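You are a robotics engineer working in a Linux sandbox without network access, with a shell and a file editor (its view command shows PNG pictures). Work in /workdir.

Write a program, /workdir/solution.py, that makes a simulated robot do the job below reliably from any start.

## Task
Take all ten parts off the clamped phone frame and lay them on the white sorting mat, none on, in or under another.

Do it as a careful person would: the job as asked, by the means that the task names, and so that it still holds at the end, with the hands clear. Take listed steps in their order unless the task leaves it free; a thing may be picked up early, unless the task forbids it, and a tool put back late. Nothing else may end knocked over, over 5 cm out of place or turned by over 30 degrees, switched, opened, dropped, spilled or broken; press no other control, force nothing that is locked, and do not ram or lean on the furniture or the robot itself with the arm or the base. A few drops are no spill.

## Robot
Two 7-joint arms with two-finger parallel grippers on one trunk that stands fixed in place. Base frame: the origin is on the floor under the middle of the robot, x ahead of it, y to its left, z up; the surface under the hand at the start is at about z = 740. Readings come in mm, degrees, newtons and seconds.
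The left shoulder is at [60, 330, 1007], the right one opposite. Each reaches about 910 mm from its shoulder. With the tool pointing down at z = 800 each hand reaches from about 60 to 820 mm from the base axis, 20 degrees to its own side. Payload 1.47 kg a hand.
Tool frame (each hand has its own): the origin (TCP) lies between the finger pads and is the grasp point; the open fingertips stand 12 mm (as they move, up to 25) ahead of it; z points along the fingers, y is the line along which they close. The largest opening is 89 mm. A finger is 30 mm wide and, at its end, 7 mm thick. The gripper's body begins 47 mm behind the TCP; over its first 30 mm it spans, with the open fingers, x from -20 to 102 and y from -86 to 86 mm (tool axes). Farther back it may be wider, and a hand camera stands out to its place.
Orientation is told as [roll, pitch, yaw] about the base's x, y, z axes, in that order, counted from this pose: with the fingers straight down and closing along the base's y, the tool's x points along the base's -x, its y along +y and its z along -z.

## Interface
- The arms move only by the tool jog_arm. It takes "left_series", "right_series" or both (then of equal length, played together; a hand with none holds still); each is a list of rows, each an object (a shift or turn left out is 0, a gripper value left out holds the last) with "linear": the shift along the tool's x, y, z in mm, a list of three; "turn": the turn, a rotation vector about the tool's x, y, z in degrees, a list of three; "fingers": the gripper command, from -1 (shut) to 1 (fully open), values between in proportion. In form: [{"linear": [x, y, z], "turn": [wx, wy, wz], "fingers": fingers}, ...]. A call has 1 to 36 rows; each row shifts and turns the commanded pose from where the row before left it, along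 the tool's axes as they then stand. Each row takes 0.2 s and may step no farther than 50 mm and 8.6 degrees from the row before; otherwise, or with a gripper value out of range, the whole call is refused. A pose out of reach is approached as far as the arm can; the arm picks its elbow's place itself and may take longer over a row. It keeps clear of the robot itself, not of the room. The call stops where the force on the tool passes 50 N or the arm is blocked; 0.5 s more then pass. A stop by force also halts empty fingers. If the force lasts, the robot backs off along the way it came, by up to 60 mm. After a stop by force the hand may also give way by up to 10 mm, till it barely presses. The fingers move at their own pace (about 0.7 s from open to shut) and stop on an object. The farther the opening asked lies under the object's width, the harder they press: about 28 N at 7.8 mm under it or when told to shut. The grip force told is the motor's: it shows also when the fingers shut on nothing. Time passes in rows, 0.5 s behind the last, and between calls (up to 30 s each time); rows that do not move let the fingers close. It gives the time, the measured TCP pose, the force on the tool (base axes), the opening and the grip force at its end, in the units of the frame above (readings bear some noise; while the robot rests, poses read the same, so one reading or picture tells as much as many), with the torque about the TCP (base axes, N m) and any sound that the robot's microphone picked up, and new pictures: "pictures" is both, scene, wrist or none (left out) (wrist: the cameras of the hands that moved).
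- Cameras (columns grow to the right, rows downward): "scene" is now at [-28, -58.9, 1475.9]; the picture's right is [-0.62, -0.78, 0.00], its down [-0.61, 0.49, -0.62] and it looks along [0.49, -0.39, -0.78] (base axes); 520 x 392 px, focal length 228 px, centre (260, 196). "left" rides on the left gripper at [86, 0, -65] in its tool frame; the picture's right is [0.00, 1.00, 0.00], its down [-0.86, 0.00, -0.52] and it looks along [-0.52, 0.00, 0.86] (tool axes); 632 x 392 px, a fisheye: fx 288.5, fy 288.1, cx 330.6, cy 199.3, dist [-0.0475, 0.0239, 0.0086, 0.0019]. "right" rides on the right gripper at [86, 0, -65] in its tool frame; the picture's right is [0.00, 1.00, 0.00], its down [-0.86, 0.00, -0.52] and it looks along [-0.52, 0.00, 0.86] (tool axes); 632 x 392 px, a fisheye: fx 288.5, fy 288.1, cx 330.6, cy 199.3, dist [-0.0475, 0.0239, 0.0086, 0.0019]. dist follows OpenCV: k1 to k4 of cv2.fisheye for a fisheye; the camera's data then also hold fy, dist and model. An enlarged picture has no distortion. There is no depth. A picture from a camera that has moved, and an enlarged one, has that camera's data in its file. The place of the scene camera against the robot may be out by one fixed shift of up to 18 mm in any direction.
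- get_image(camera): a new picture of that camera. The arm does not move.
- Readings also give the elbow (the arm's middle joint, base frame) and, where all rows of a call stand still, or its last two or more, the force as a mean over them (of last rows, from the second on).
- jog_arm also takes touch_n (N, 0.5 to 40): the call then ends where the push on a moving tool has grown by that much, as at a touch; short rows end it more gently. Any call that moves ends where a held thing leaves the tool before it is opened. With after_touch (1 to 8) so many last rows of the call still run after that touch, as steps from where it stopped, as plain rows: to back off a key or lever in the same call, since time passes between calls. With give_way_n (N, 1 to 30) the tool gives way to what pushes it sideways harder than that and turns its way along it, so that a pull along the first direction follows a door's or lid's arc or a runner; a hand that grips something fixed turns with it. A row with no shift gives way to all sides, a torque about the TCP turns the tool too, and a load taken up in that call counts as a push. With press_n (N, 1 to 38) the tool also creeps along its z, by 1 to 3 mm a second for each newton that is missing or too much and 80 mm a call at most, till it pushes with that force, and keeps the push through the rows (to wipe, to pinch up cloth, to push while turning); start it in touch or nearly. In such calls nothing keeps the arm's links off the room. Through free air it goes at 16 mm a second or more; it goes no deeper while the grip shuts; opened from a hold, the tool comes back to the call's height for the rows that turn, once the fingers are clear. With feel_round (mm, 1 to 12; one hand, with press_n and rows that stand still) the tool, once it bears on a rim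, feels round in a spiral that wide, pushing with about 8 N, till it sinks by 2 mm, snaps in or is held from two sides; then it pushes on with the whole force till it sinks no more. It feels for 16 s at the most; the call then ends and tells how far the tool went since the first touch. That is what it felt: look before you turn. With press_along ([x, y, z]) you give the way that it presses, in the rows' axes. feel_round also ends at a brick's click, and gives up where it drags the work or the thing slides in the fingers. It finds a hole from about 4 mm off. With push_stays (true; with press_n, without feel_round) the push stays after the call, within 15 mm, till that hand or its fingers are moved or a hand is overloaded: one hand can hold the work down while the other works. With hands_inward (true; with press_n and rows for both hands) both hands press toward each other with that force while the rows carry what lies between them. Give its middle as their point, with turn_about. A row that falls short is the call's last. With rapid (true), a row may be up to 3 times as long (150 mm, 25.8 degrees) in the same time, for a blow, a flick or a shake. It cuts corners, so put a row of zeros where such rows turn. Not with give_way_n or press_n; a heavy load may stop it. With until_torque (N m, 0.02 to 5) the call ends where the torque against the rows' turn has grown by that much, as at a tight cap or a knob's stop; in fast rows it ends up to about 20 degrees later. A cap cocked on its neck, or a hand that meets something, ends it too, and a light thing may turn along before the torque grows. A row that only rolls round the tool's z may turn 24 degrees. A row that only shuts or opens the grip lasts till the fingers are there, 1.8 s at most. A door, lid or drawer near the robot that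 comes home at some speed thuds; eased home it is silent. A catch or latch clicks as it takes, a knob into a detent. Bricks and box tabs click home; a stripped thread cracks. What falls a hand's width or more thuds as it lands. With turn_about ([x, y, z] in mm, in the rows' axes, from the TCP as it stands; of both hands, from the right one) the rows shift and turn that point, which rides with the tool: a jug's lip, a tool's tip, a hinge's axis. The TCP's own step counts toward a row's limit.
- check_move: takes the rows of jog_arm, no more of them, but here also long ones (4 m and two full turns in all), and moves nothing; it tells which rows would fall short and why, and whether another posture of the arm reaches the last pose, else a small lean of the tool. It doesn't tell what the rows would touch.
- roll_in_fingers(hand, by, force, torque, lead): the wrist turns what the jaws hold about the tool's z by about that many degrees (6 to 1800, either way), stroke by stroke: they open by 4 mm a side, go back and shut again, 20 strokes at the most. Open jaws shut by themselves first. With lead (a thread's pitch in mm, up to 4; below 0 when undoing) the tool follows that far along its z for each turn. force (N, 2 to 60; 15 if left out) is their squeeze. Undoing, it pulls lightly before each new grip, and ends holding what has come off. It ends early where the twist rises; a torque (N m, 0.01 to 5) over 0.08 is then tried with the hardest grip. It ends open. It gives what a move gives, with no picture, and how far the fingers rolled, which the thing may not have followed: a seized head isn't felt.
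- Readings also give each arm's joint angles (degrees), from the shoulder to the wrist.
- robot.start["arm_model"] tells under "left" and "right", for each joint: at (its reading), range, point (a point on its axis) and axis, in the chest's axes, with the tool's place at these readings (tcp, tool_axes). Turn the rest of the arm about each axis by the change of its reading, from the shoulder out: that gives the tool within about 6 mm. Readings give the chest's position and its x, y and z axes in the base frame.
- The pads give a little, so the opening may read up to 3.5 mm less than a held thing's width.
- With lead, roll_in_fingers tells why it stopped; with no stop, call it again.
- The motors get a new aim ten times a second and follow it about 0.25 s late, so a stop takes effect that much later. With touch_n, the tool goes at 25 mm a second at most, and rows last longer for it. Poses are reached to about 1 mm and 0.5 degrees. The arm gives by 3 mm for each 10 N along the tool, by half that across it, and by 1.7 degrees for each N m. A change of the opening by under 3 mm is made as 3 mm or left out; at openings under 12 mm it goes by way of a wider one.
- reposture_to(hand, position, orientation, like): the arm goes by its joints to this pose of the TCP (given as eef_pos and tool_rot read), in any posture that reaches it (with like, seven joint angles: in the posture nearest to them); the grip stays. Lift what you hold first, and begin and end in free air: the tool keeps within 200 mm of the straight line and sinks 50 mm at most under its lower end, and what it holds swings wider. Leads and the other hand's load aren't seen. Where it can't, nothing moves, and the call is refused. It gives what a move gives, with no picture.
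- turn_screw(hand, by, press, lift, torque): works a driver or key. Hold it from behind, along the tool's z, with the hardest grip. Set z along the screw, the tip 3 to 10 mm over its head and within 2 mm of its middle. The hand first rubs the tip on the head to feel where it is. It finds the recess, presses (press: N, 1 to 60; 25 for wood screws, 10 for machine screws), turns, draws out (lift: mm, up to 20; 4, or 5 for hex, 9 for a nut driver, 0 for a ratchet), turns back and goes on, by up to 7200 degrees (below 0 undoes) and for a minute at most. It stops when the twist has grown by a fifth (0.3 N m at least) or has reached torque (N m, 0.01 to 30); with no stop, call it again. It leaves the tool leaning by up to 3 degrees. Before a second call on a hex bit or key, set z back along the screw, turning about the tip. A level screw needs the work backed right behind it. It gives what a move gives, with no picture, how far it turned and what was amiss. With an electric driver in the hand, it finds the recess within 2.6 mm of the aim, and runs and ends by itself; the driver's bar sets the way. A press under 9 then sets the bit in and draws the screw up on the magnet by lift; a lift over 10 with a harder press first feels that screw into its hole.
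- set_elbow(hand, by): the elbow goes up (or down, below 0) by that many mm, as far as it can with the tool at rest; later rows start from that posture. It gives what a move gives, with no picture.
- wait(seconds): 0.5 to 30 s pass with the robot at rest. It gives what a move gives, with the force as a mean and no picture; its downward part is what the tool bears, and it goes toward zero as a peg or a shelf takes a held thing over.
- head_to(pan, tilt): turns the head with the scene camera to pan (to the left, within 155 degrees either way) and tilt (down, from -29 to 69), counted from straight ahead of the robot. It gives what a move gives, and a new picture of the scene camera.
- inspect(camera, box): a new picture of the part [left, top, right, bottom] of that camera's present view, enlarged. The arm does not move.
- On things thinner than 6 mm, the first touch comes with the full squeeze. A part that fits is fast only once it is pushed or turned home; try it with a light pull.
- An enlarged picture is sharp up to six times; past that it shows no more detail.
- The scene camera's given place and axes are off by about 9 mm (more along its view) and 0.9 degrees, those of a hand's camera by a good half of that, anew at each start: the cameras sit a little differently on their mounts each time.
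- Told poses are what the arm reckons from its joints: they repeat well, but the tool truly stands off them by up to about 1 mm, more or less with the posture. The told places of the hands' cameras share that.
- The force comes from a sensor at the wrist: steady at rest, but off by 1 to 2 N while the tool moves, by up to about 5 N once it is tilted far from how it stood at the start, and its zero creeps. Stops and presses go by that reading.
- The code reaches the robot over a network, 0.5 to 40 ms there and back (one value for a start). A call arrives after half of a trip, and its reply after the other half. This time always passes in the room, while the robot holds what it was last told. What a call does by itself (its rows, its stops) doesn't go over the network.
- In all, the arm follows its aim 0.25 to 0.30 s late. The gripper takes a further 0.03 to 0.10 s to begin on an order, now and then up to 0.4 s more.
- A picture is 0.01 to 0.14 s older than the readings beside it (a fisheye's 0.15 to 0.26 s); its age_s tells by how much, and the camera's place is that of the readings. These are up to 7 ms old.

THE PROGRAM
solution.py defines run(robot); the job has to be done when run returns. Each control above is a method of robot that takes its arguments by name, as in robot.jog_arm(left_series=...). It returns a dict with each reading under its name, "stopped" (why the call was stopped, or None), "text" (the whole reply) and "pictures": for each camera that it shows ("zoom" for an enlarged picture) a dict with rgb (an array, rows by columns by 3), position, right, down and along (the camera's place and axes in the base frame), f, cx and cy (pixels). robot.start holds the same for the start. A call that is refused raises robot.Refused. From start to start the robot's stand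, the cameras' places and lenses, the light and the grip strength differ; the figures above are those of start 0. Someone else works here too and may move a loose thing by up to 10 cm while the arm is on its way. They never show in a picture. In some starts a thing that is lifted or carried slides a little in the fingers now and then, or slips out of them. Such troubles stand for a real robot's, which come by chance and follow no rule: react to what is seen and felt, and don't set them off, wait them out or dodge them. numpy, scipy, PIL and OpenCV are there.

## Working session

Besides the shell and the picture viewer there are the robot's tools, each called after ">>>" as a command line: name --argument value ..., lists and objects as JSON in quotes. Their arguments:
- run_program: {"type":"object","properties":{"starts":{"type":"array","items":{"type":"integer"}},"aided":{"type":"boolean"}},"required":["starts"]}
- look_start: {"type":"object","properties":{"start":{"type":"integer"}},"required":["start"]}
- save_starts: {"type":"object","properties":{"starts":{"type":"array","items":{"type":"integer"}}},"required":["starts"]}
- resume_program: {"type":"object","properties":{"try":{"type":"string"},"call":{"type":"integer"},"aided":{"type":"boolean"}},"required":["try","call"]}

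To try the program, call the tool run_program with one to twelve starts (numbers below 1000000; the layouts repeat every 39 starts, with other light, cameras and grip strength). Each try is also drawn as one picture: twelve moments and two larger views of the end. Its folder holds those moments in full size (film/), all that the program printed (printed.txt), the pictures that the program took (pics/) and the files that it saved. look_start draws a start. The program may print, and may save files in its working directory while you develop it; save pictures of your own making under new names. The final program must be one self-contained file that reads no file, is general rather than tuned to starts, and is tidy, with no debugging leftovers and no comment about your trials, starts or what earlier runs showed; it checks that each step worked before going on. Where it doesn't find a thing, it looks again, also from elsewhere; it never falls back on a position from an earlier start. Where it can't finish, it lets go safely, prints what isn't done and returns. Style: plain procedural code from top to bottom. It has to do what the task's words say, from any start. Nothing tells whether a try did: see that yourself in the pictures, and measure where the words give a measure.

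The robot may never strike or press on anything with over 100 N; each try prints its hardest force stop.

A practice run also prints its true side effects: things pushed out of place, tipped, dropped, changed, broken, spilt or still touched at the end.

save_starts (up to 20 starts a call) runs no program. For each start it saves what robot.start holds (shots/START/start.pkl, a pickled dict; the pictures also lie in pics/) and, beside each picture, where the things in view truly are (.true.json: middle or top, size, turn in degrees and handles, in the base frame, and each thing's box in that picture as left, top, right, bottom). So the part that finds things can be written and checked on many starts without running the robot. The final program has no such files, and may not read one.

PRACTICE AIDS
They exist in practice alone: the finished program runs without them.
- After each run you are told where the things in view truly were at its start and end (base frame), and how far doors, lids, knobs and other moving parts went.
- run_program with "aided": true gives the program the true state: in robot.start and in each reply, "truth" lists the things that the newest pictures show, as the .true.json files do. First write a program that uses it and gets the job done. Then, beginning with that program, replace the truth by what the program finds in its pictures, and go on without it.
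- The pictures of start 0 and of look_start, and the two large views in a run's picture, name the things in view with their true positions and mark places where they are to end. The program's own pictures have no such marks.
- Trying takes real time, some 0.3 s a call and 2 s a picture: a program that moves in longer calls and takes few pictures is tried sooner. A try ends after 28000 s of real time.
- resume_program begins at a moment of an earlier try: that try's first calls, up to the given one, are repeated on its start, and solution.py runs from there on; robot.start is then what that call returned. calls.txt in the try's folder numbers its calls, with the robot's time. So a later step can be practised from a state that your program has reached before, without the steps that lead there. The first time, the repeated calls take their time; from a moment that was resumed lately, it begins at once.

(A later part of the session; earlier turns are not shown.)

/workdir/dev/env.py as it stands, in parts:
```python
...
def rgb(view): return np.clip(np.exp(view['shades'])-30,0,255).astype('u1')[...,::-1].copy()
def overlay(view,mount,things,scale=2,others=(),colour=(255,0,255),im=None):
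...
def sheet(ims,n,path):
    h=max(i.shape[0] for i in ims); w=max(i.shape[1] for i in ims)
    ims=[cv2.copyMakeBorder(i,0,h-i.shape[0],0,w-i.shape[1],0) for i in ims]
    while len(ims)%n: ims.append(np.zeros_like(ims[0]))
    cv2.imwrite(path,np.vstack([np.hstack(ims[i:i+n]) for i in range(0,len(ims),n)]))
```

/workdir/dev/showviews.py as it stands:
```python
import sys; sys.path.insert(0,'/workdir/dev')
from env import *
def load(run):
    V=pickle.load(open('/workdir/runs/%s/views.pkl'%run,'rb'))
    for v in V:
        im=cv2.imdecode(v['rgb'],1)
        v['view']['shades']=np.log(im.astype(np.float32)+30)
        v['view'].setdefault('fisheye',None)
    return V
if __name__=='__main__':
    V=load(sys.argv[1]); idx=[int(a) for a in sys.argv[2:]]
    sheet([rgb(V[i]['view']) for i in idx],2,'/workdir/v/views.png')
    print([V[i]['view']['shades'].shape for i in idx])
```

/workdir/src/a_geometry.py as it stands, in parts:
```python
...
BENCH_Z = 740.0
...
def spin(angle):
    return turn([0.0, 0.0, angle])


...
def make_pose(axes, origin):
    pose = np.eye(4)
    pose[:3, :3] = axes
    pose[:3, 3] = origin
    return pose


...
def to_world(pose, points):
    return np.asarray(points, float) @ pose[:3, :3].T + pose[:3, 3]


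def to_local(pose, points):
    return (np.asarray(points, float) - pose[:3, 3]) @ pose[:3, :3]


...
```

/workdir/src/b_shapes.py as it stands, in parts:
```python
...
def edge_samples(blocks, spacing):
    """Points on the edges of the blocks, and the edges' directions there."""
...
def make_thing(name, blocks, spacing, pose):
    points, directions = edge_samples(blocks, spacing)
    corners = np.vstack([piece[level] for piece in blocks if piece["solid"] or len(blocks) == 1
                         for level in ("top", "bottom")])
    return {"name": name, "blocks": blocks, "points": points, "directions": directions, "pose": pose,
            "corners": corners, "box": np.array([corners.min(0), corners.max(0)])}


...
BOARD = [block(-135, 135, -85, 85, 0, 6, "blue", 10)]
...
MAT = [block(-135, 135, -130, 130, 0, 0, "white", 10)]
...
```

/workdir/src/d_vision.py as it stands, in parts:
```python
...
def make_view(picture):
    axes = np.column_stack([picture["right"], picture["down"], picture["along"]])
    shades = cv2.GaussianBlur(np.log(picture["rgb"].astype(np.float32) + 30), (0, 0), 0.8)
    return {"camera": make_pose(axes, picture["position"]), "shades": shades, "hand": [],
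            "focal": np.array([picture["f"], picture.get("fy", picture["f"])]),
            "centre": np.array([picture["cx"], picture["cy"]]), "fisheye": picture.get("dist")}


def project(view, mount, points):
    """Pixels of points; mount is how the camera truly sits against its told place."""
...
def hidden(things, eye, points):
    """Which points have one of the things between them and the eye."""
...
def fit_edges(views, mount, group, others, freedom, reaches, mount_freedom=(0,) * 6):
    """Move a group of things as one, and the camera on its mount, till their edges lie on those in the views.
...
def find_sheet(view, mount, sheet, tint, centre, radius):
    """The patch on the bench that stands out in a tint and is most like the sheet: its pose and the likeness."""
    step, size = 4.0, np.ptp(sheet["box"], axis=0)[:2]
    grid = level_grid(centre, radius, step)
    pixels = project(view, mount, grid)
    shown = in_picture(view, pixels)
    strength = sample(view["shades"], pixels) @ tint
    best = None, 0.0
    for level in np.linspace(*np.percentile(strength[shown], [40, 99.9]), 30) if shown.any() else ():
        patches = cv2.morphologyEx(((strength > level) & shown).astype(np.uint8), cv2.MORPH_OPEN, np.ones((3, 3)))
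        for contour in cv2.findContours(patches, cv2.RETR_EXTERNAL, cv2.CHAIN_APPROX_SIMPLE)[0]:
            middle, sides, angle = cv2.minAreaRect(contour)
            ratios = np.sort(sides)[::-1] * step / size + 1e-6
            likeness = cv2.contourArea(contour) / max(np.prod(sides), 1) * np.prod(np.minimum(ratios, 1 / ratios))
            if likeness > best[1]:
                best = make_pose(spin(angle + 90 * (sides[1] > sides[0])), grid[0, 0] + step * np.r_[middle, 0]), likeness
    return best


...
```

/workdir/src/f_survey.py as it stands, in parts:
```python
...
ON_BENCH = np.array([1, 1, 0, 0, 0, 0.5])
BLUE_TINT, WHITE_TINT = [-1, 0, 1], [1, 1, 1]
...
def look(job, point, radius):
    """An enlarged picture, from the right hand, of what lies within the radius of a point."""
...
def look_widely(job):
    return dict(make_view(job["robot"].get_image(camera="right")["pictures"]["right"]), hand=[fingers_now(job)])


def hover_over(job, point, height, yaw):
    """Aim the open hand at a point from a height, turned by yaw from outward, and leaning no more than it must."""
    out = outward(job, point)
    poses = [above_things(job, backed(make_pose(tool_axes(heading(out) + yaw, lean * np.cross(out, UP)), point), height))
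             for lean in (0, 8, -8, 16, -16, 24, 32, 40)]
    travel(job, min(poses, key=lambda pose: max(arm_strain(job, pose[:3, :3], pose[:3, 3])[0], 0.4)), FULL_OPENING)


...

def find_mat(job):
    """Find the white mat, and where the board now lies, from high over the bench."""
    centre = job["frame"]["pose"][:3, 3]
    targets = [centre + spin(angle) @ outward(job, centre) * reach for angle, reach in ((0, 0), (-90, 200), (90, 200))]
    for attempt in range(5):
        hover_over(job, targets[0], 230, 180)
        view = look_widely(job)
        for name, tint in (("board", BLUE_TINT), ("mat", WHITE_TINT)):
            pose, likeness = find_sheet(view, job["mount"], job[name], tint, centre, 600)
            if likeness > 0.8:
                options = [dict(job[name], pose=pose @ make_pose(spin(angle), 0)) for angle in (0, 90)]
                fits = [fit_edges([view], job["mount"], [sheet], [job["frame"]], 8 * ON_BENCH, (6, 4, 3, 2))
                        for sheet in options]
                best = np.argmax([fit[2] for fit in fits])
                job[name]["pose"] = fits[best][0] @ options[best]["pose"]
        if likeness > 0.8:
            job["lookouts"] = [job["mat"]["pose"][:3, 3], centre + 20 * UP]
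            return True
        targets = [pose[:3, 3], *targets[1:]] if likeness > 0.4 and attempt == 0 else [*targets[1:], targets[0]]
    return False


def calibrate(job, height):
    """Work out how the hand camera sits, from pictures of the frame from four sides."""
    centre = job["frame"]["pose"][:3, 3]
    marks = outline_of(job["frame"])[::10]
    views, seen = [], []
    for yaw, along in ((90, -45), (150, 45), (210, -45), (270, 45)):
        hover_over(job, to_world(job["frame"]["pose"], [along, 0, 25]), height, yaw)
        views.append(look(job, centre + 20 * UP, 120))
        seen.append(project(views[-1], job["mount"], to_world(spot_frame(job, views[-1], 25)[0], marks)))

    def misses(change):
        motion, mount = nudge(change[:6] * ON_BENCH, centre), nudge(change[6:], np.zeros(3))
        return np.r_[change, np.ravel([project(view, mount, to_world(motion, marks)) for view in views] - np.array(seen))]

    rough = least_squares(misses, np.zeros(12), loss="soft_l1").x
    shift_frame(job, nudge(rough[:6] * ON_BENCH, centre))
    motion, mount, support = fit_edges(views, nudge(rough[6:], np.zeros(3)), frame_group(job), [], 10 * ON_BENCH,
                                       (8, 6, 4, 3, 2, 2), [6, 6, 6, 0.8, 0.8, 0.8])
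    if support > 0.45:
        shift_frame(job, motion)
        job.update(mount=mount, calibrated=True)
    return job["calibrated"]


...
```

View /workdir/v/v1.png

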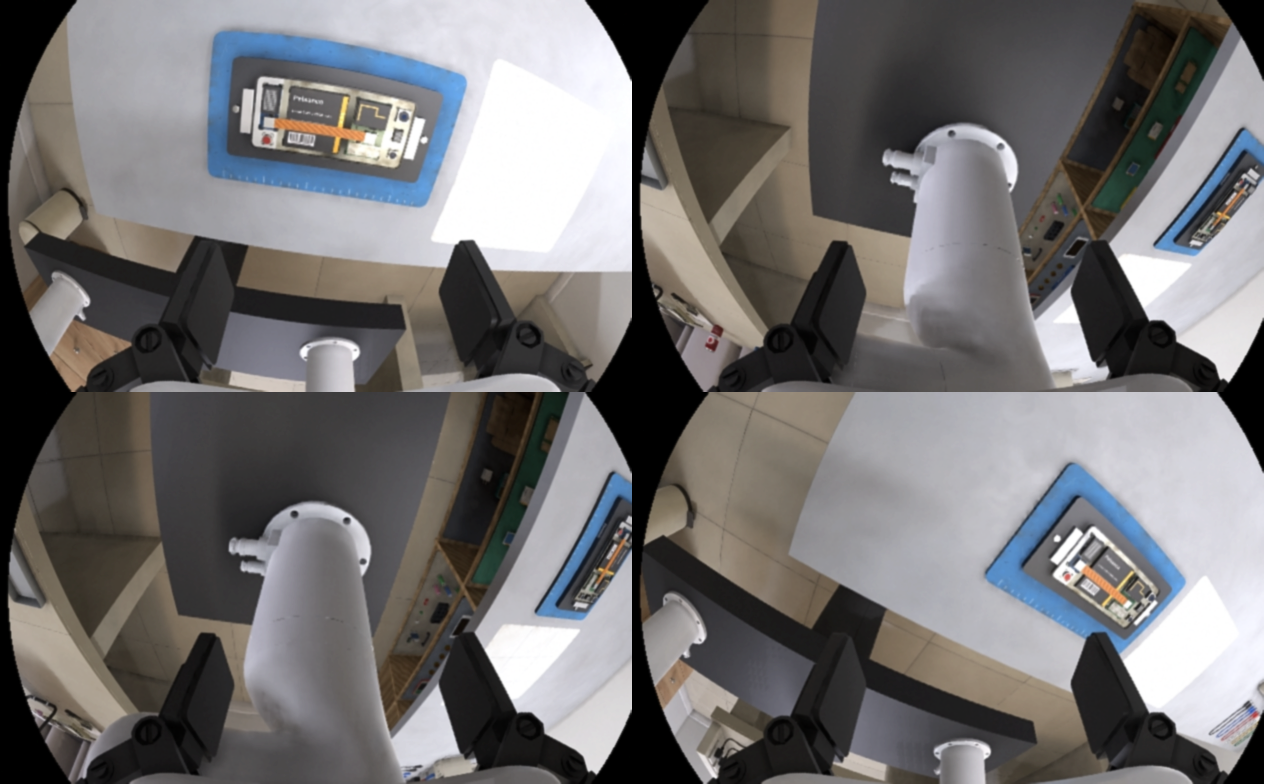

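View /workdir/v/views.png

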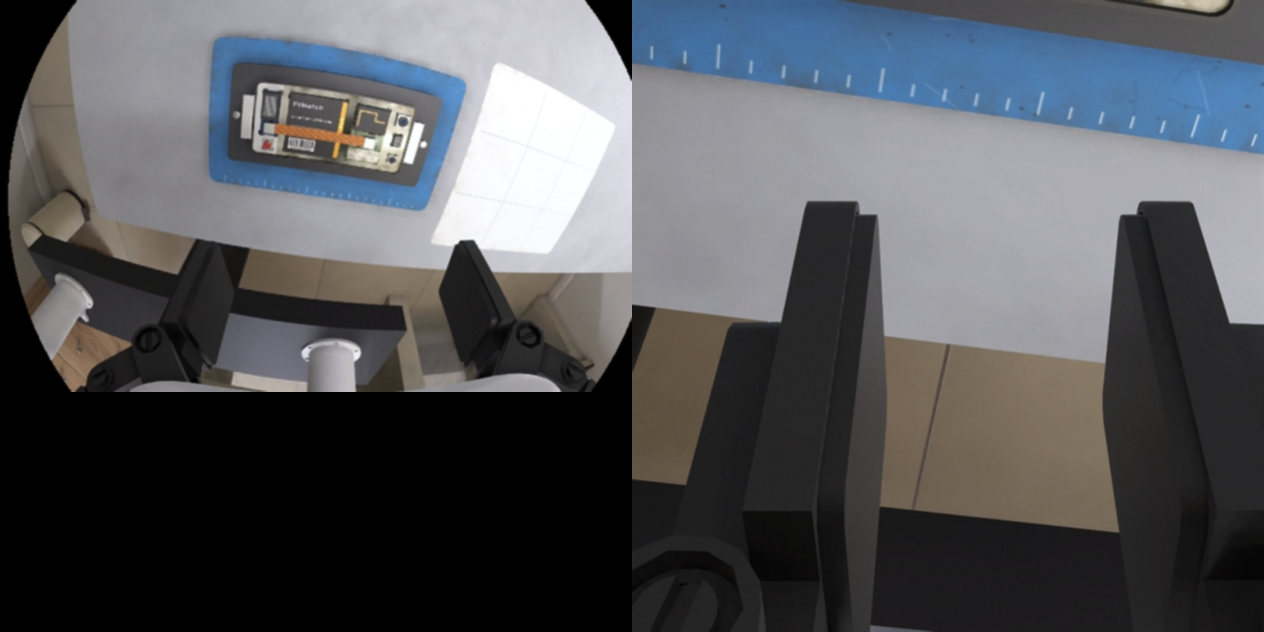

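```bash
cd /workdir && ls runs/022_start8 runs/026_start8; ls runs/022_start8/pics | head -14; python - <<'E'
import cv2,glob,numpy as np,json
for r in ('022_start8','026_start8'):
    for f in sorted(glob.glob('runs/%s/pics/*.png'%r))[:12]:
        im=cv2.imread(f); print(r,f.split('/')[-1],im.shape,im.reshape(-1,3).mean(0).round(1),(im.min(2)>=250).mean().round(3))
for f in sorted(glob.glob('shots/8/pics/*.png')):
    im=cv2.imread(f); print(f,im.reshape(-1,3).mean(0).round(1))
E
```

```text
runs/022_start8:
calls.txt
cases.pkl
film
film.png
log.txt
pics
printed.txt
solution.py
views.pkl

runs/026_start8:
calls.txt
film
film.png
fits.pkl
log.txt
pics
printed.txt
solution.py
views.pkl
000_left.json
000_left.png
000_right.json
000_right.png
000_scene.json
000_scene.png
005_zoom.json
005_zoom.png
009_zoom.json
009_zoom.png
012_zoom.json
012_zoom.png
016_zoom.json
016_zoom.png
022_start8 000_left.png (392, 632, 3) [131.6 131.1 130.5] 0.0
022_start8 000_right.png (392, 632, 3) [161.8 160.4 162. ] 0.111
022_start8 000_scene.png (392, 520, 3) [130.3 136.4 145.4] 0.0
022_start8 005_zoom.png (632, 632, 3) [134.9 129.8 128.7] 0.003
022_start8 009_zoom.png (632, 632, 3) [145.1 135.2 128.6] 0.024
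022_start8 012_zoom.png (632, 632, 3) [156.  143.5 135.5] 0.006
022_start8 016_zoom.png (632, 632, 3) [152.  140.7 133.3] 0.052
022_start8 019_zoom.png (632, 632, 3) [143.8 134.8 129.9] 0.054
022_start8 023_right.png (392, 632, 3) [128.5 125.8 125.7] 0.065
022_start8 026_zoom.png (632, 632, 3) [99.6 93.5 89.9] 0.0
022_start8 030_zoom.png (632, 632, 3) [161.3 158.7 159.8] 0.0
022_start8 033_zoom.png (632, 632, 3) [154.5 147.7 145.1] 0.064
026_start8 000_left.png (392, 632, 3) [131.6 131.1 130.5] 0.0
026_start8 000_right.png (392, 632, 3) [161.8 160.4 162. ] 0.111
026_start8 000_scene.png (392, 520, 3) [130.3 136.4 145.4] 0.0
026_start8 005_zoom.png (632, 632, 3) [135.2 130.1 129.1] 0.003
026_start8 009_zoom.png (632, 632, 3) [145.1 135.3 128.8] 0.024
026_start8 013_zoom.png (632, 632, 3) [153.9 141.5 133.6] 0.005
026_start8 016_zoom.png (632, 632, 3) [152.  140.7 133.4] 0.052
026_start8 020_zoom.png (632, 632, 3) [138.6 129.9 125.2] 0.031
026_start8 024_right.png (392, 632, 3) [143.1 140.3 140.3] 0.1
026_start8 028_right.png (392, 632, 3) [90.7 92.5 95.7] 0.01
026_start8 031_right.png (392, 632, 3) [89.1 90.3 93. ] 0.014
026_start8 035_right.png (392, 632, 3) [132.5 130.9 132.2] 0.035
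shots/8/pics/000_left.png [131.6 131.1 130.5]
shots/8/pics/000_right.png [161.8 160.4 162. ]
shots/8/pics/000_scene.png [130.3 136.4 145.4]
```

```bash
cd /workdir && grep -n "jog\|view" runs/026_start8/log.txt | cut -c1-230 | tail -14; cat > dev/t_mat.py <<'E'
import sys; sys.path.insert(0,'/workdir/dev')
from showviews import *
import os
for r in sorted(glob.glob('/workdir/runs/*/views.pkl')):
    r=r.split('/')[-2]
    try: V=load(r)
    except Exception as e: continue
    for i,v in enumerate(V):
        if v['view']['fisheye'] is not None and 'mount' in v['job'] and 'mat' in v['job']:
            j=v['job']; c=j['frame']['pose'][:3,3]
            mat=make_thing('mat',MAT,5,np.eye(4))
            pose,l=find_sheet(v['view'],j['mount'],mat,WHITE_TINT,c,int(sys.argv[1]))
            print(r,i,None if pose is None else to_local(j['frame']['pose'],pose[:3,3]),round(l,2),rgb(v['view']).mean().round())
E
python dev/t_mat.py 600
```

```text
26:   29    jog t26 n11 o88.9 tcp [-45.3    0.29 125.  ] miss [-0.42  0.01  0.  ] low 112.6 w88.7 F [-0.3, 0.1, -0.3] q [-34  18  51 119 -19  50 -17] el 1274 
27:   31    view 3
34:   35    jog t30 n8 o88.9 tcp [ 45.     0.28 125.2 ] miss [ 0.02 -0.28  0.2 ] low 112.7 w88.7 F [-0.1, -0.1, -0.5] q [-53  18  60 123 -20  50 -75] el 1278 
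35:   37    view 4
43:   42    jog t36 n13 o88.9 tcp [ -0.32  -0.08 229.4 ] miss [ 0.03  0.33 -0.6 ] low 216.8 w88.7 F [0.3, -0.1, -0.3] q [-44   2  55 115  -2  64   1] el 1299 
44:   44    view 5
49:   50    jog t42 n14 o88.9 tcp [ -17.82 -497.11  228.2 ] miss [-1.77 -0.26  0.7 ] low 213.7 w88.7 F [0.2, -0.2, 0.1] q [ 81 -80  14 163  11 104 -22] el 1108 
50:   52    view 6
53:   54    jog t46 n18 o88.9 tcp [  -3.58 -464.59  228.8 ] miss [-270.73  462.56   39.28] low 214.0 w88.7 F [-0.2, 0.0, -0.4] q [ 89 -84   1 164   0 106  -9] el 1092 out of reach
54:   56    view 7
57:   59    jog t50 n12 o88.9 tcp [-197.37  -32.6   231.7 ] miss [-1.27 -0.49  1.7 ] low 219.1 w88.7 F [0.2, -0.2, 0.0] q [ 73  12 -44 105   9  66  -6] el 1285 
58:   61    view 8
63:   64    jog t54 n13 o88.9 tcp [ -15.43 -496.11  226.7 ] miss [ 0.57 -0.55 -1.16] low 211.7 w88.7 F [0.1, 0.0, -0.4] q [ 98 -79   5 164   4 103  -7] el 1115 
64:   66    view 9
019_start0 5 [303.99 -14.28   0.  ] 0.97 123.0
021_start4 5 [298.43 -14.95   0.  ] 0.97 103.0
021_start9 5 [299.83 -13.84   0.  ] 0.95 83.0
022_start0 5 [302.01 -15.87   0.  ] 0.97 117.0
022_start8 5 [304.72 -14.05   0.  ] 0.95 126.0
026_start8 5 [  14.79 -487.98    0.  ] 0.58 141.0
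026_start8 6 [256.02 -13.59   0.  ] 0.35 92.0
026_start8 7 [300.02 -11.52   0.  ] 0.62 90.0
026_start8 8 [381.95  28.61   0.  ] 0.35 131.0
026_start8 9 [258.02 -11.58   0.  ] 0.36 80.0
026_start9 5 [299.83 -15.17   0.  ] 0.96 89.0
```

```bash
cd /workdir && python - <<'E'
import re
s=open('src/d_vision.py').read()
s=s.replace("""    for level in np.linspace(*np.percentile(strength[shown], [40, 99.9]), 30) if shown.any() else ():
""","""    low, high = np.percentile(strength[shown], [40, 99.9]) if shown.any() else (0, 0)
    for level in high - (high - low) * np.linspace(0.05, 1, 50) ** 2:
""")
open('src/d_vision.py','w').write(s)
E
python dev/t_mat.py 500; cat > dev/t_board.py <<'E'
import sys; sys.path.insert(0,'/workdir/dev')
from env import *
out=[]
for s in range(39):
    st=pickle.load(open('/workdir/shots/%d/start.pkl'%s,'rb'))
    view=make_view(st['pictures']['scene'])
    pose,l=find_sheet(view,np.eye(4),make_thing('b',BOARD,5,np.eye(4)),BLUE_TINT,[400,0,BENCH_Z],700)
    p2,l2=find_sheet(view,np.eye(4),make_thing('m',MAT,5,np.eye(4)),WHITE_TINT,pose[:3,3],500)
    out.append('%d:(%d,%d)%.2f/%.2f@%d'%(s,*pose[:2,3],l,l2,np.linalg.norm(p2[:3,3]-pose[:3,3])))
print(' '.join(out))
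E
python dev/t_board.py
```

```text
019_start0 5 [301.99 -12.28   0.  ] 0.97 123.0
021_start4 5 [298.43 -14.95   0.  ] 0.97 103.0
021_start9 5 [298.41 -13.85   0.  ] 0.96 83.0
022_start0 5 [302.01 -15.87   0.  ] 0.98 117.0
022_start8 5 [304.65 -13.91   0.  ] 0.94 126.0
026_start8 5 [302.02  -9.51   0.  ] 0.91 141.0
026_start8 6 [256.02 -11.59   0.  ] 0.36 92.0
026_start8 7 [302.02 -13.51   0.  ] 0.63 90.0
026_start8 8 [300.02 -13.52   0.  ] 0.87 131.0
026_start8 9 [258.02 -13.58   0.  ] 0.36 80.0
026_start9 5 [299.83 -13.75   0.  ] 0.96 89.0
0:(454,-252)0.96/0.40@244 1:(623,-30)0.97/0.57@302 2:(684,6)0.95/0.37@304 3:(615,13)0.96/0.41@314 4:(622,86)0.96/0.54@298 5:(486,-318)0.96/0.68@302 6:(631,89)0.92/0.92@309 7:(638,60)0.96/0.80@307 8:(540,-226)0.96/0.65@304 9:(581,173)0.96/0.45@426 10:(430,-246)0.97/0.48@306 11:(627,-31)0.95/0.61@304 12:(680,10)0.60/0.65@513 13:(568,10)0.96/0.69@291 14:(673,97)0.95/0.41@307 15:(492,-322)0.97/0.93@302 16:(602,102)0.95/0.78@303 17:(650,56)0.94/0.29@400 18:(546,-230)0.98/0.41@379 19:(603,159)0.95/0.65@307 20:(439,-246)0.98/0.30@379 21:(640,-30)0.95/0.94@303 22:(626,6)0.97/0.61@298 23:(621,3)0.90/0.84@322 24:(678,100)0.94/0.35@322 25:(490,-326)0.93/0.84@308 26:(613,75)0.97/0.49@307 27:(655,45)0.90/0.63@309 28:(554,-244)0.98/0.35@459 29:(605,163)0.98/0.35@291 30:(474,-308)0.98/0.83@302 31:(601,83)0.95/0.49@309 32:(633,71)0.97/0.64@298 33:(530,-246)0.96/0.96@308 34:(612,166)0.89/0.64@283 35:(627,43)0.96/0.50@300 36:(530,-249)0.95/0.95@304 37:(590,166)0.91/0.72@307 38:(616,172)0.97/0.39@297
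```

```bash
cd /workdir && python - <<'E'
s=open('src/f_survey.py').read()
a=s.index('def find_mat(job):'); b=s.index('def calibrate(')
s=s[:a]+'''def find_sheet_by_hand(job, sheet, tint, view):
    """Look for a sheet near the frame in a view from the hand, and note its place; tells whether it is there."""
    pose, likeness = find_sheet(view, job["mount"], sheet, tint, job["frame"]["pose"][:3, 3], 520)
    if likeness < 0.8:
        return False
    options = [dict(sheet, pose=pose @ make_pose(spin(angle), 0)) for angle in (0, 90)]
    fits = [fit_edges([view], job["mount"], [option], [job["frame"]], 8 * ON_BENCH, (6, 4, 3, 2)) for option in options]
    best = np.argmax([support for _, _, support in fits])
    sheet["pose"] = fits[best][0] @ options[best]["pose"]
    return True


def find_mat(job):
    """Find the white mat, and where the board now lies, from high over the frame and then over the bench beside it."""
    for along in (0, 280, -280):
        point = to_world(job["frame"]["pose"], [along, 0, 0])
        hover_over(job, point, 230, 180)
        view = look_widely(job)
        find_sheet_by_hand(job, job["board"], BLUE_TINT, view)
        if (find_sheet_by_hand(job, job["mat"], WHITE_TINT, view)
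                or find_sheet_by_hand(job, job["mat"], WHITE_TINT, look(job, point, 260))):
            job["lookouts"] = [job["mat"]["pose"][:3, 3], to_world(job["frame"]["pose"], [0, 0, 20])]
            return True
    return False


'''+s[b:]
open('src/f_survey.py','w').write(s)
E
grep -h "PLAN\|FIT\|LET GO\|False\|locate" runs/026_start9/log.txt | cut -c1-175 | head -70
```

```text
   55 PLAN loudspeaker seat m6.0 ov4.0 slack3.0 bears1 w17.0 (0, 0, 15) y [1. 0. 0.] tcp [-62.    18.53  54.92] spot [ 387.34 -102.79    0.  ]
   76   LET GO loudspeaker u 28
  106   FIT loudspeaker score 0.37 merit 0.22 at [11.57  1.42 30.37] world [595.72 155.64 770.37] up [-0.   -0.06  1.  ] yaw -43 views [12, 13, 14]
  126   FIT loudspeaker score 0.16 merit 0.13 at [-62.24  14.4   28.28] world [552.7  217.   768.28] up [-0.14  0.02 -0.99] yaw 136 views [15, 16, 17]
  144   FIT loudspeaker score 0.12 merit 0.08 at [33.24 -4.84 30.42] world [606.61 135.89 770.42] up [ 0.   -0.02 -1.  ] yaw -139 views [18, 19, 20]
  163   FIT loudspeaker score 0.12 merit 0.02 at [-10.63   5.36  30.43] world [582.8  174.13 770.43] up [ 0.02 -0.06 -1.  ] yaw 48 views [21, 22, 23]
  163   locate loudspeaker True
  164 PLAN antenna cover seat m2.7 ov4.7 slack0.6 bears0 w32.0 (0, 0, 15) y [1. 0. 0.] tcp [36.   27.72 53.17] spot [ 371.48 -103.48    0.  ]
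  193   LET GO antenna cover u 138
  230   FIT antenna cover score 0.41 merit 0.27 at [117.22 -12.77  14.41] world [660.16  70.76 754.41] up [-0.4   0.05  0.92] yaw -48 views [27, 28, 29]
  230   locate antenna cover True
  231 PLAN antenna cover loose m4.9 ov5.0 slack3.0 bears0 w26.1 (0, 1, -22) y [-0.09 -0.99 -0.09] tcp [127.4  -15.76  37.78] spot [ 395.27 -104.05    1.91]
  284 PLAN vibration motor seat m3.3 ov2.9 slack1.2 bears1 w10.0 (0, 0, 22) y [1. 0. 0.] tcp [-62.   -22.87  51.43] spot [363.43 -63.92   0.  ]
  310   LET GO vibration motor u 48
  337   FIT vibration motor score 0.54 merit 0.25 at [ 24.74 -35.39  26.72] world [578.12 119.4  766.72] up [0.04 0.14 0.99] yaw -16 views [36, 37, 38]
  337   locate vibration motor True
  341 PLAN vibration motor loose m5.2 ov4.3 slack3.0 bears1 w10.0 (60, 1, 8) y [ 1.   -0.   -0.03] tcp [ 25.44 -47.64  49.62] spot [ 307.86 -108.62    0.63]
  386 PLAN large camera seat m2.3 ov2.7 slack3.0 bears1 w13.2 (0, 0, 40) y [ 1.   -0.   -0.04] tcp [68.29 17.34 54.11] spot [395.61 -52.24   0.  ]
  404   LET GO large camera u 126
  432   FIT large camera score 0.41 merit 0.27 at [134.1  -11.72   9.88] world [672.17  58.7  749.88] up [0.02 0.   1.  ] yaw 64 views [45, 46, 47]
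  432   locate large camera True
  433 PLAN large camera loose m6.5 ov4.8 slack3.0 bears1 w13.0 (0, 1, -8) y [ 0.94  0.33 -0.  ] tcp [135.2  -14.83  33.09] spot [ 347.89 -109.01    0.04]
  474 PLAN small camera seat m3.7 ov5.2 slack1.2 bears1 w9.0 (0, 1, -30) y [-0. -1.  0.] tcp [ 67.95 -21.    50.85] spot [395.66 -52.82   0.16]
  494   LET GO small camera u 98
  523   FIT small camera score 0.28 merit 0.11 at [ 89.12 -21.15  26.1 ] world [633.74  82.89 766.1 ] up [ 0.05  0.02 -1.  ] yaw 128 views [54, 55, 56]
  540   FIT small camera score 0.15 merit 0.13 at [ 89.35 -21.18  25.94] world [633.88  82.7  765.94] up [ 0.02  0.03 -1.  ] yaw 129 views [57, 58, 59]
  558   FIT small camera score 0.10 merit -0.02 at [ 75.31 -17.93  28.48] world [626.31  94.96 768.48] up [ 0.84  0.36 -0.41] yaw 176 views [60, 61, 62]
  575   FIT small camera score 0.10 merit -0.01 at [ 66.4  -25.43  25.52] world [614.71  96.02 765.52] up [ 0.99  0.12 -0.03] yaw -63 views [63, 64, 65]
  618   FIT small camera score 0.28 merit 0.11 at [ 89.38 -21.27  25.86] world [633.84  82.62 765.86] up [-0.01  0.03 -1.  ] yaw 129 views [70, 71, 72]
  635   FIT small camera score 0.24 merit -0.00 at [94.98 -1.48 24.88] world [651.84  92.56 764.88] up [-0.07  0.85  0.53] yaw -128 views [73, 74, 75]
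  653   FIT small camera score 0.21 merit -0.01 at [95.18 -1.12 23.65] world [652.24  92.68 763.65] up [ 0.02  1.   -0.  ] yaw -133 views [76, 77, 78]
  673   FIT small camera score 0.21 merit -0.03 at [ 303.63 -117.19    3.99] world [ 716.48 -137.1   743.99] up [-1.    0.01 -0.01] yaw 158 views [79, 80, 81]
  690   FIT small camera score 0.19 merit 0.03 at [ 347.76 -107.26    8.54] world [ 754.59 -161.46  748.54] up [-0.   -0.04  1.  ] yaw 145 views [82, 83, 84]
  707   FIT small camera score 0.19 merit 0.08 at [ 32.72 -27.83  30.79] world [589.31 118.26 770.79] up [0.06 1.   0.05] yaw -37 views [85, 86, 87]
  707   locate small camera False
  708 PLAN earpiece seat m3.4 ov3.5 slack3.0 bears1 w13.2 (0, 1, -22) y [-0.   -1.   -0.04] tcp [71.6  -1.21 51.48] spot [354.96 -68.2    0.  ]
  732   LET GO earpiece u 142
  757   FIT small camera score 0.27 merit 0.11 at [ 89.08 -21.4   25.95] world [633.75  82.86 765.95] up [ 0.04  0.02 -1.  ] yaw 129 views [91, 92, 93]
  774   FIT small camera score 0.25 merit 0.05 at [166.86  -3.89   2.91] world [700.88  39.85 742.91] up [-0.03  0.01  1.  ] yaw -65 views [94, 95, 96]
  789   FIT small camera score 0.25 merit 0.08 at [166.72  -3.93   3.44] world [700.76  39.92 743.44] up [-0.03 -0.18  0.98] yaw -65 views [97, 98, 99]
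  805   FIT small camera score 0.20 merit 0.08 at [ 38.44 -27.36  31.16] world [593.91 114.69 771.16] up [ 0.99 -0.11  0.05] yaw 119 views [100, 101, 102]
  842   FIT small camera score 0.27 merit 0.04 at [95.34  1.29 26.27] world [654.29  94.36 766.27] up [0.86 0.01 0.52] yaw -46 views [107, 108, 109]
  857   FIT small camera score 0.27 merit 0.11 at [ 89.07 -21.69  26.13] world [633.53  82.66 766.13] up [ 0.01 -0.   -1.  ] yaw 129 views [110, 111, 112]
  872   FIT small camera score 0.25 merit 0.08 at [166.96  -3.99   3.75] world [700.88  39.72 743.75] up [-0.06  0.    1.  ] yaw -66 views [113, 114, 115]
  889   FIT small camera score 0.25 merit 0.07 at [166.83  -3.8    3.55] world [700.93  39.94 743.55] up [-0.02 -0.02  1.  ] yaw -67 views [116, 117, 118]
  903   FIT small camera score 0.21 merit 0.04 at [ 32.85 -33.35  25.46] world [585.72 114.45 765.46] up [-0.95 -0.02 -0.32] yaw -119 views [119, 120, 121]
  917   FIT small camera score 0.21 merit 0.03 at [94.77  1.37 26.18] world [653.94  94.82 766.18] up [-0.09 -0.93  0.36] yaw 47 views [122, 123, 124]
  917   locate small camera False
  934   FIT earpiece score 0.41 merit 0.26 at [167.56  -2.09   2.42] world [702.65  40.63 742.42] up [ 0.02 -0.    1.  ] yaw -66 views [125, 126, 127]
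  934   locate earpiece True
  935 PLAN earpiece loose m6.2 ov4.6 slack3.0 bears1 w9.0 (0, 0, 15) y [ 0.94 -0.35 -0.  ] tcp [168.63   0.76  28.14] spot [338.95 -68.24   0.18]
  982   FIT small camera score 0.27 merit 0.11 at [ 89.23 -21.69  25.98] world [633.65  82.55 765.98] up [ 0.03  0.02 -1.  ] yaw 129 views [131, 132, 133]
  996   FIT small camera score 0.15 merit 0.06 at [341.2  -68.01   7.46] world [ 777.85 -129.2   747.46] up [ 0.99  0.01 -0.17] yaw -46 views [134, 135, 136]
 1008   FIT small camera score 0.12 merit 0.03 at [ 22.16 -38.98  25.6 ] world [574.2  118.09 765.6 ] up [ 0.92  0.26 -0.29] yaw 88 views [137, 138, 139]
 1024   FIT small camera score 0.11 merit -0.02 at [ 78.1  -17.69  26.22] world [628.67  93.28 766.22] up [ 0.03  0.99 -0.17] yaw 46 views [140, 141, 142]
 1061   FIT small camera score 0.27 merit 0.02 at [95.3   1.37 25.15] world [654.31  94.44 765.15] up [ 0.8  -0.29  0.52] yaw -2 views [147, 148, 149]
 1078   FIT small camera score 0.27 merit 0.11 at [ 89.12 -21.53  25.66] world [633.68  82.74 765.66] up [-0.03 -0.04 -1.  ] yaw -52 views [150, 151, 152]
 1094   FIT small camera score 0.22 merit -0.02 at [105.81   1.03  20.96] world [661.47  86.73 760.96] up [ 0.99 -0.16  0.03] yaw -146 views [153, 154, 155]
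 1110   FIT small camera score 0.21 merit -0.02 at [ 307.59 -108.95    5.99] world [ 725.1  -134.08  745.99] up [-0.23  0.11 -0.97] yaw -71 views [156, 157, 158]
 1125   FIT small camera score 0.21 merit 0.06 at [ 32.15 -36.16  25.62] world [583.23 112.98 765.62] up [-0.03 -0.99  0.1 ] yaw 135 views [159, 160, 161]
 1140   FIT small camera score 0.18 merit 0.04 at [ 347.78 -107.56    8.13] world [ 754.35 -161.69  748.13] up [-0.06 -0.05  1.  ] yaw -38 views [162, 163, 164]
 1140   locate small camera False
```

```bash
cd /workdir && grep -n "view\|STATE" runs/026_start9/log.txt | sed -n 8,52p | awk '{printf "%s ", $3=="view" ? $4 : "|"}'; echo; sed -n '/PLAN antenna cover seat/,/LET GO/p' runs/026_start9/log.txt | cut -c1-170; python - <<'E'
import sys; sys.path.insert(0,'/workdir/dev')
from showviews import *
V=load('026_start9')
def crop(i,p,r=75,size=420):
    v=V[i]; j=v['job']; c=to_world(j['frame']['pose'],p)
    q=project(v['view'],j['mount'],c); s=np.linalg.norm(project(v['view'],j['mount'],c+[r,0,0])-q)
    M=np.array([[size/2/s,0,size/2-q[0]*size/2/s],[0,size/2/s,size/2-q[1]*size/2/s]])
    im=cv2.warpAffine(rgb(v['view']),M,(size,size),flags=cv2.INTER_CUBIC); cv2.putText(im,str(i),(5,25),0,0.8,(0,0,255),2); return im
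sheet([crop(i,[30,0,25]) for i in (11,24,26,33,35,42)],3,'/workdir/v/views.png')
E
```

```text
7 8 9 10 11 12 13 14 | 15 16 17 | 18 19 20 | 21 22 23 | | 24 25 26 27 28 29 | | 30 31 32 | 33 34 35 36 37 38 | | 39 40 41 
  164 PLAN antenna cover seat m2.7 ov4.7 slack0.6 bears0 w32.0 (0, 0, 15) y [1. 0. 0.] tcp [36.   27.72 53.17] spot [ 371.48 -103.48    0.  ]
  168    jog t140 n12 o52.0 tcp [35.7  19.55 82.1 ] miss [0.41 0.3  0.05] low 56.4 w52.8 F [0.2, 0.4, 0.2] q [40 54  0 64  2 47 -6] el 1135 
  170    view 24
  170    fit frame 10 d [-0.5  -0.37  0.  ] [0.   0.   0.17] mount [ 2.55 -0.31  0.34] [-0.72 -0.14  0.09] s0.50
  170   aim_at antenna cover True
  171    open 33.2 -> 33.5 F [0.1, 0.0, 0.6] tcp [36.07 20.13 82.4 ]
  172    jog t144 n3 t6.0 tcp [36.79 25.79 60.6 ] miss [-0.06 -0.79  0.01] low 32.8 w33.5 F [0.3, 0.3, 0.5] q [40 58  0 62  2 46 -6] el 1120 
  173    jog t144 n1  tcp [35.95 25.93 60.8 ] miss [-0.25 -0.35  0.21] low 33.0 w33.5 F [0.4, 0.0, 0.3] q [40 58  0 62  2 46 -6] el 1119 
  175    jog t147 n8 t1.5 tcp [36.38 28.19 52.8 ] miss [-0.28 -0.65 -0.34] low 25.0 w33.5 F [0.1, 0.1, 0.6] q [40 59  0 60  2 46 -6] el 1113 
  177    open 0 -> 32.0 F [0.0, 0.3, 1.1] tcp [36.38 28.33 53.1 ]
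  177   take_hold antenna cover True
  184    jog t150 n5  tcp [35.03 26.43 57.4 ] miss [ 2.38  0.89 -3.1 ] low 29.5 w32.0 F [0.1, 0.4, 0.3] q [42 58 -2 62  5 46 -8] el 1117 
  189    jog t152 n2  tcp [35.95 28.34 69.7 ] miss [-0.61 -0.03  0.76] low 41.8 w32.0 F [0.0, 0.3, 0.3] q [42 58 -3 60  5 48 -7] el 1120 
  193   LET GO antenna cover u 138
```

View /workdir/v/views.png

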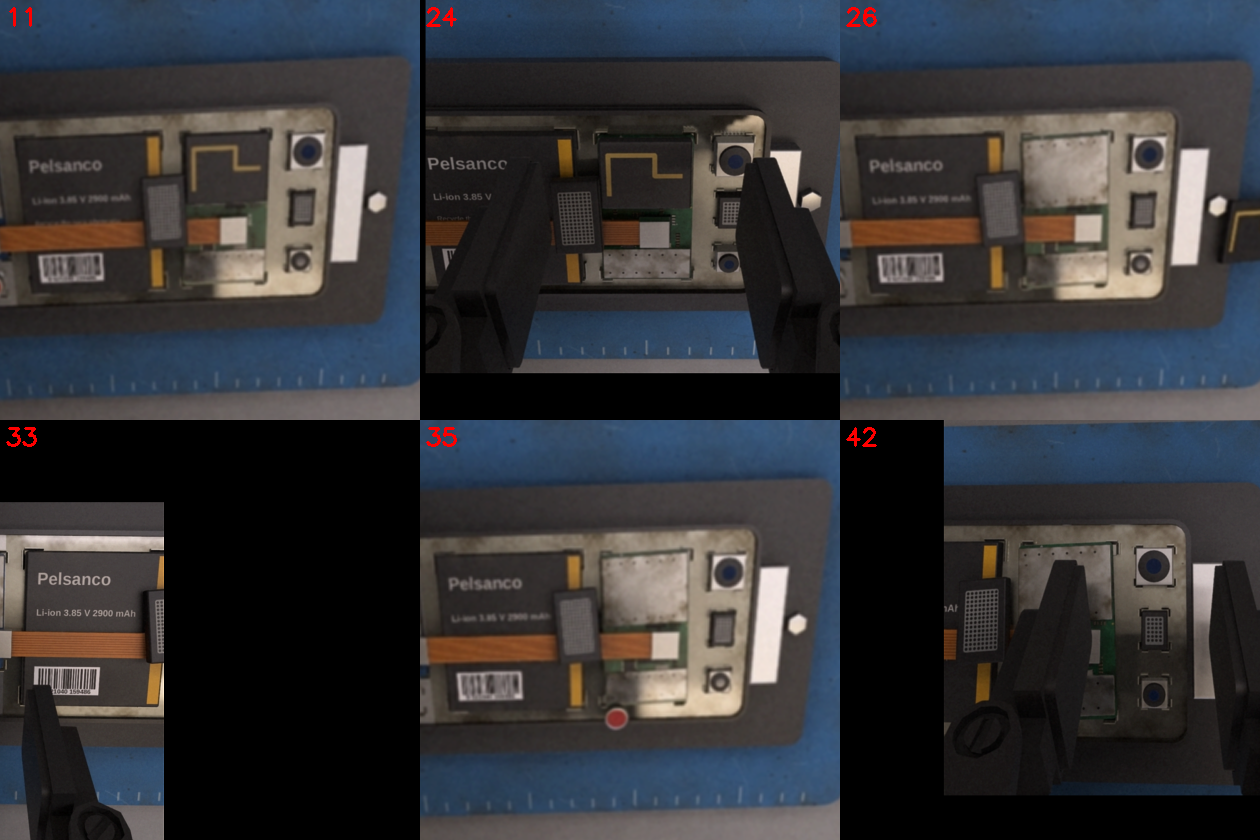

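```bash
cd /workdir && cat > dev/crops.py <<'E'
import sys; sys.path.insert(0,'/workdir/dev')
from showviews import *
def crop(v,p,r=75,size=400,label='',things=(),world=False):
    j=v['job']; c=np.array(p,float) if world else to_world(j['frame']['pose'],p)
    im=overlay(v['view'],j['mount'],things,1) if False else rgb(v['view'])
    q=project(v['view'],j['mount'],c); s=np.linalg.norm(project(v['view'],j['mount'],c+[r,0,0])-q)
    k=size/2/s; M=np.array([[k,0,size/2-q[0]*k],[0,k,size/2-q[1]*k]])
    im=cv2.warpAffine(im,M,(size,size),flags=cv2.INTER_CUBIC)
    for t in things:
        pts,_=edge_samples(t['blocks'],0.6); pts=to_world(t['pose'],pts); vis=~hidden([t],(v['view']['camera']@j['mount'])[:3,3],pts)
        for x,y in (project(v['view'],j['mount'],pts[vis])*k+M[:,2]).round().astype(int):
            if 0<=x<size and 0<=y<size: im[y,x]=(255,0,255)
    cv2.putText(im,str(label),(5,22),0,0.7,(0,0,255),2); return im
if __name__=='__main__':
    V=load(sys.argv[1]); u,v,z,r=map(float,sys.argv[2].split(','))
    sheet([crop(V[int(i)],[u,v,z],r,label=i) for i in sys.argv[3:]],3,'/workdir/v/views.png')
E
grep -h "PLAN\|STATE" runs/026_start9/log.txt | cut -c1-175 | tail -5;  python dev/crops.py 026_start9 30,0,25,80 44 53 55 86 90 160
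```

```text
  707   STATE loud:loose ribb:seat ante:mat batt:seat main:seat char:seat vibr:mat larg:mat smal:lost earp:seat
  708 PLAN earpiece seat m3.4 ov3.5 slack3.0 bears1 w13.2 (0, 1, -22) y [-0.   -1.   -0.04] tcp [71.6  -1.21 51.48] spot [354.96 -68.2    0.  ]
  934   STATE loud:loose ribb:seat ante:mat batt:seat main:seat char:seat vibr:mat larg:mat smal:lost earp:loose
  935 PLAN earpiece loose m6.2 ov4.6 slack3.0 bears1 w9.0 (0, 0, 15) y [ 0.94 -0.35 -0.  ] tcp [168.63   0.76  28.14] spot [338.95 -68.24   0.18]
 1140   STATE loud:loose ribb:seat ante:mat batt:seat main:seat char:seat vibr:mat larg:mat smal:lost earp:mat
```

View /workdir/v/views.png

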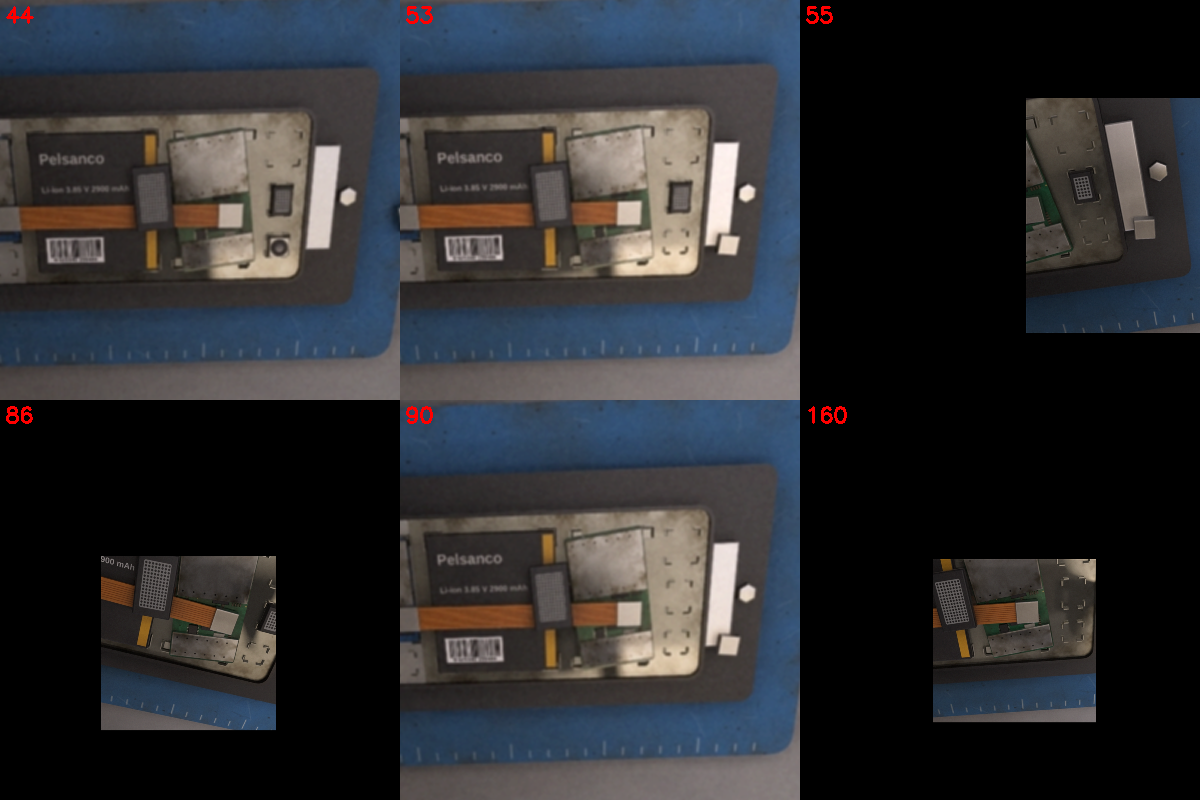

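```bash
cd /workdir && sed -n '/PLAN large camera seat/,/LET GO/p' runs/026_start9/log.txt | cut -c1-200; grep -n "" runs/026_start9/calls.txt | sed -n 1,3p | cut -c1-200
```

```text
  386 PLAN large camera seat m2.3 ov2.7 slack3.0 bears1 w13.2 (0, 0, 40) y [ 1.   -0.   -0.04] tcp [68.29 17.34 54.11] spot [395.61 -52.24   0.  ]
  389    jog t306 n5 o33.2 tcp [69.74 -4.12 80.4 ] miss [-0.49 -0.3   0.13] low 50.7 w33.2 F [-0.3, 0.1, 1.4] q [ 22  44  16 100  -5  -1  -8] el 1182 
  391    view 42
  391    fit frame 8 d [0.28 0.37 0.  ] [0.   0.   0.02] mount [ 2.55 -0.31  0.34] [-0.72 -0.14  0.09] s0.42
  391   aim_at large camera True
  392    open 19.2 -> 19.2 F [0.3, 0.0, 1.1] tcp [69.38 -4.47 80.2 ]
  393    jog t310 n3 t6.0 tcp [68.16 14.48 58.7 ] miss [-0.76  0.33 -0.32] low 28.9 w19.2 F [0.2, -0.1, 1.4] q [24 49 15 94 -5 -1 -8] el 1159 
  396    jog t312 n7 t1.5 tcp [68.   18.01 54.4 ] miss [-0.47  0.23  0.99] low 24.6 w19.2 F [0.4, -0.2, 1.8] q [25 50 14 92 -5 -1 -8] el 1153 STOP 7 force on the tool changed by as muc
  398    open 0 -> 13.2 F [0.7, -0.7, 1.6] tcp [68.56 17.88 54.5 ]
  398   take_hold large camera True
  401    jog t315 n5  tcp [67.79 17.66 62.  ] miss [ 0.53  0.19 -0.09] low 32.4 w13.2 F [0.2, -0.1, 1.4] q [25 49 15 93 -5  0 -8] el 1158 
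  402    jog t316 n2  tcp [67.72 17.31 73.3 ] miss [0.65 0.27 0.33] low 43.7 w13.2 F [0.4, -0.1, 1.5] q [24 48 15 93 -5  1 -8] el 1165 
  404   LET GO large camera u 126
1:1 2.1 s jog_arm
2:2 6.9 s jog_arm
3:3 8.0 s wait
```

```bash
cd /workdir && for r in 023_start0 024_start0 025_start0 026_start9; do grep -h "fit .* 1 d" runs/$r/log.txt | grep -v "fingers\|board 1 d.*XX" | awk '{n=$3; s=substr($NF,2); a[n]=a[n] " " s} END {for (k in a) print k, substr(a[k],1,110)}'; echo; done; python - <<'E'
import pickle,glob
for f in sorted(glob.glob('/workdir/runs/*/fits.pkl')):
    print(f,len(pickle.load(open(f,'rb'))))
E
cat dev/t_plan.py | head -30
```

```text
board  0.81 0.02
earpiece  0.88 0.84
mat  0.74 0.36 0.69 0.57 0.62 0.58 0.67 0.71 0.68 0.68 0.66 0.69
large  0.63 0.69 0.69 0.69 0.69
antenna  0.60 0.78 0.79 0.78 0.78 0.78 0.78 0.78 0.78
vibration  0.86 0.57 0.53 0.53 0.54 0.52 0.53

/workdir/runs/026_start8/fits.pkl 0
/workdir/runs/026_start9/fits.pkl 38
exec(open('dev/env.py').read())
def world(s):
    T=truth(s); f=T['clamped phone frame']; P=make_pose(spin(f['yaw']),[*f['centre'][:2],740])
    at=lambda *x:P@make_pose(np.eye(3),x)
    job={'shoulder':np.array([60,-330,1007.]),'frame':make_thing('frame',FRAME,3,P),'brackets':make_thing('br',bracket_blocks(),3,P),
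     'board':make_thing('board',BOARD,5,at(0,-5,0)),'mat':make_thing('mat',MAT,5,at(300,-15,0)),'bench':make_thing('bench',BENCH,500,P)}
    job['parts']=[dict(make_thing(n,b,1.5,at(*seat)),place='seat',failed=[]) for n,(seat,b) in PARTS.items()]
    return job
if __name__=='__main__':
  ims=[]
  for s in map(int,sys.argv[1:]):
    job=world(s); P=job['frame']['pose']; print('start',s)
    im=np.full((300,300,3),200,'u1'); cv2.rectangle(im,(15,20),(285,280),(255,255,255),-1)
    while True:
        todo=[p for p in job['parts'] if p['place']=='seat' and not any(lies_on(o,p) for o in job['parts'] if o is not p)]
        if not todo: break
        t=time.time(); plans=[]
        for p in todo:
            g=plan_transfer(job,p)
            if g: plans.append((g['merit'],p,g))
            if g and g['merit']>1.5: break
        if not plans: print('STUCK',[p['name'] for p in todo]); break
        _,p,g=max(plans,key=lambda x:x[0])
        tool=p['pose']@g['hold']; A=P[:3,:3].T@tool[:3,:3]; pl=g['spot']@g['hold']
        print(' %-16s m%5.1f ov%.1f slack%.1f bears%d w%.1f'%(p['name'],g['merit'],g['overlap'],g['slack'],g['bears'],g['width']),g['kind'],'y',A[:,1],'tip',to_local(P,to_world(tool,[0,0,tip_length(g['width'])])).round(1),'st',arm_strain(job,tool[:3,:3],tool[:3,3]),arm_strain(job,pl[:3,:3],pl[:3,3]),'tilt %.0f'%np.degrees(np.arccos(min(1,g['spot'][2,2]))),'%.1fs'%(time.time()-t),[(q['name'][:5],round(m,1)) for m,q,_ in plans if q is not p])
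        p['pose']=g['spot']; p['place']='mat'
        c=to_local(job['mat']['pose'],outline_of(p))[:,:2]*[1,-1]+150; cv2.fillConvexPoly(im,cv2.convexHull(c.astype('i4')),(60,60,60))
    ims.append(im)
  sheet(ims,5,'v/a.png')
```

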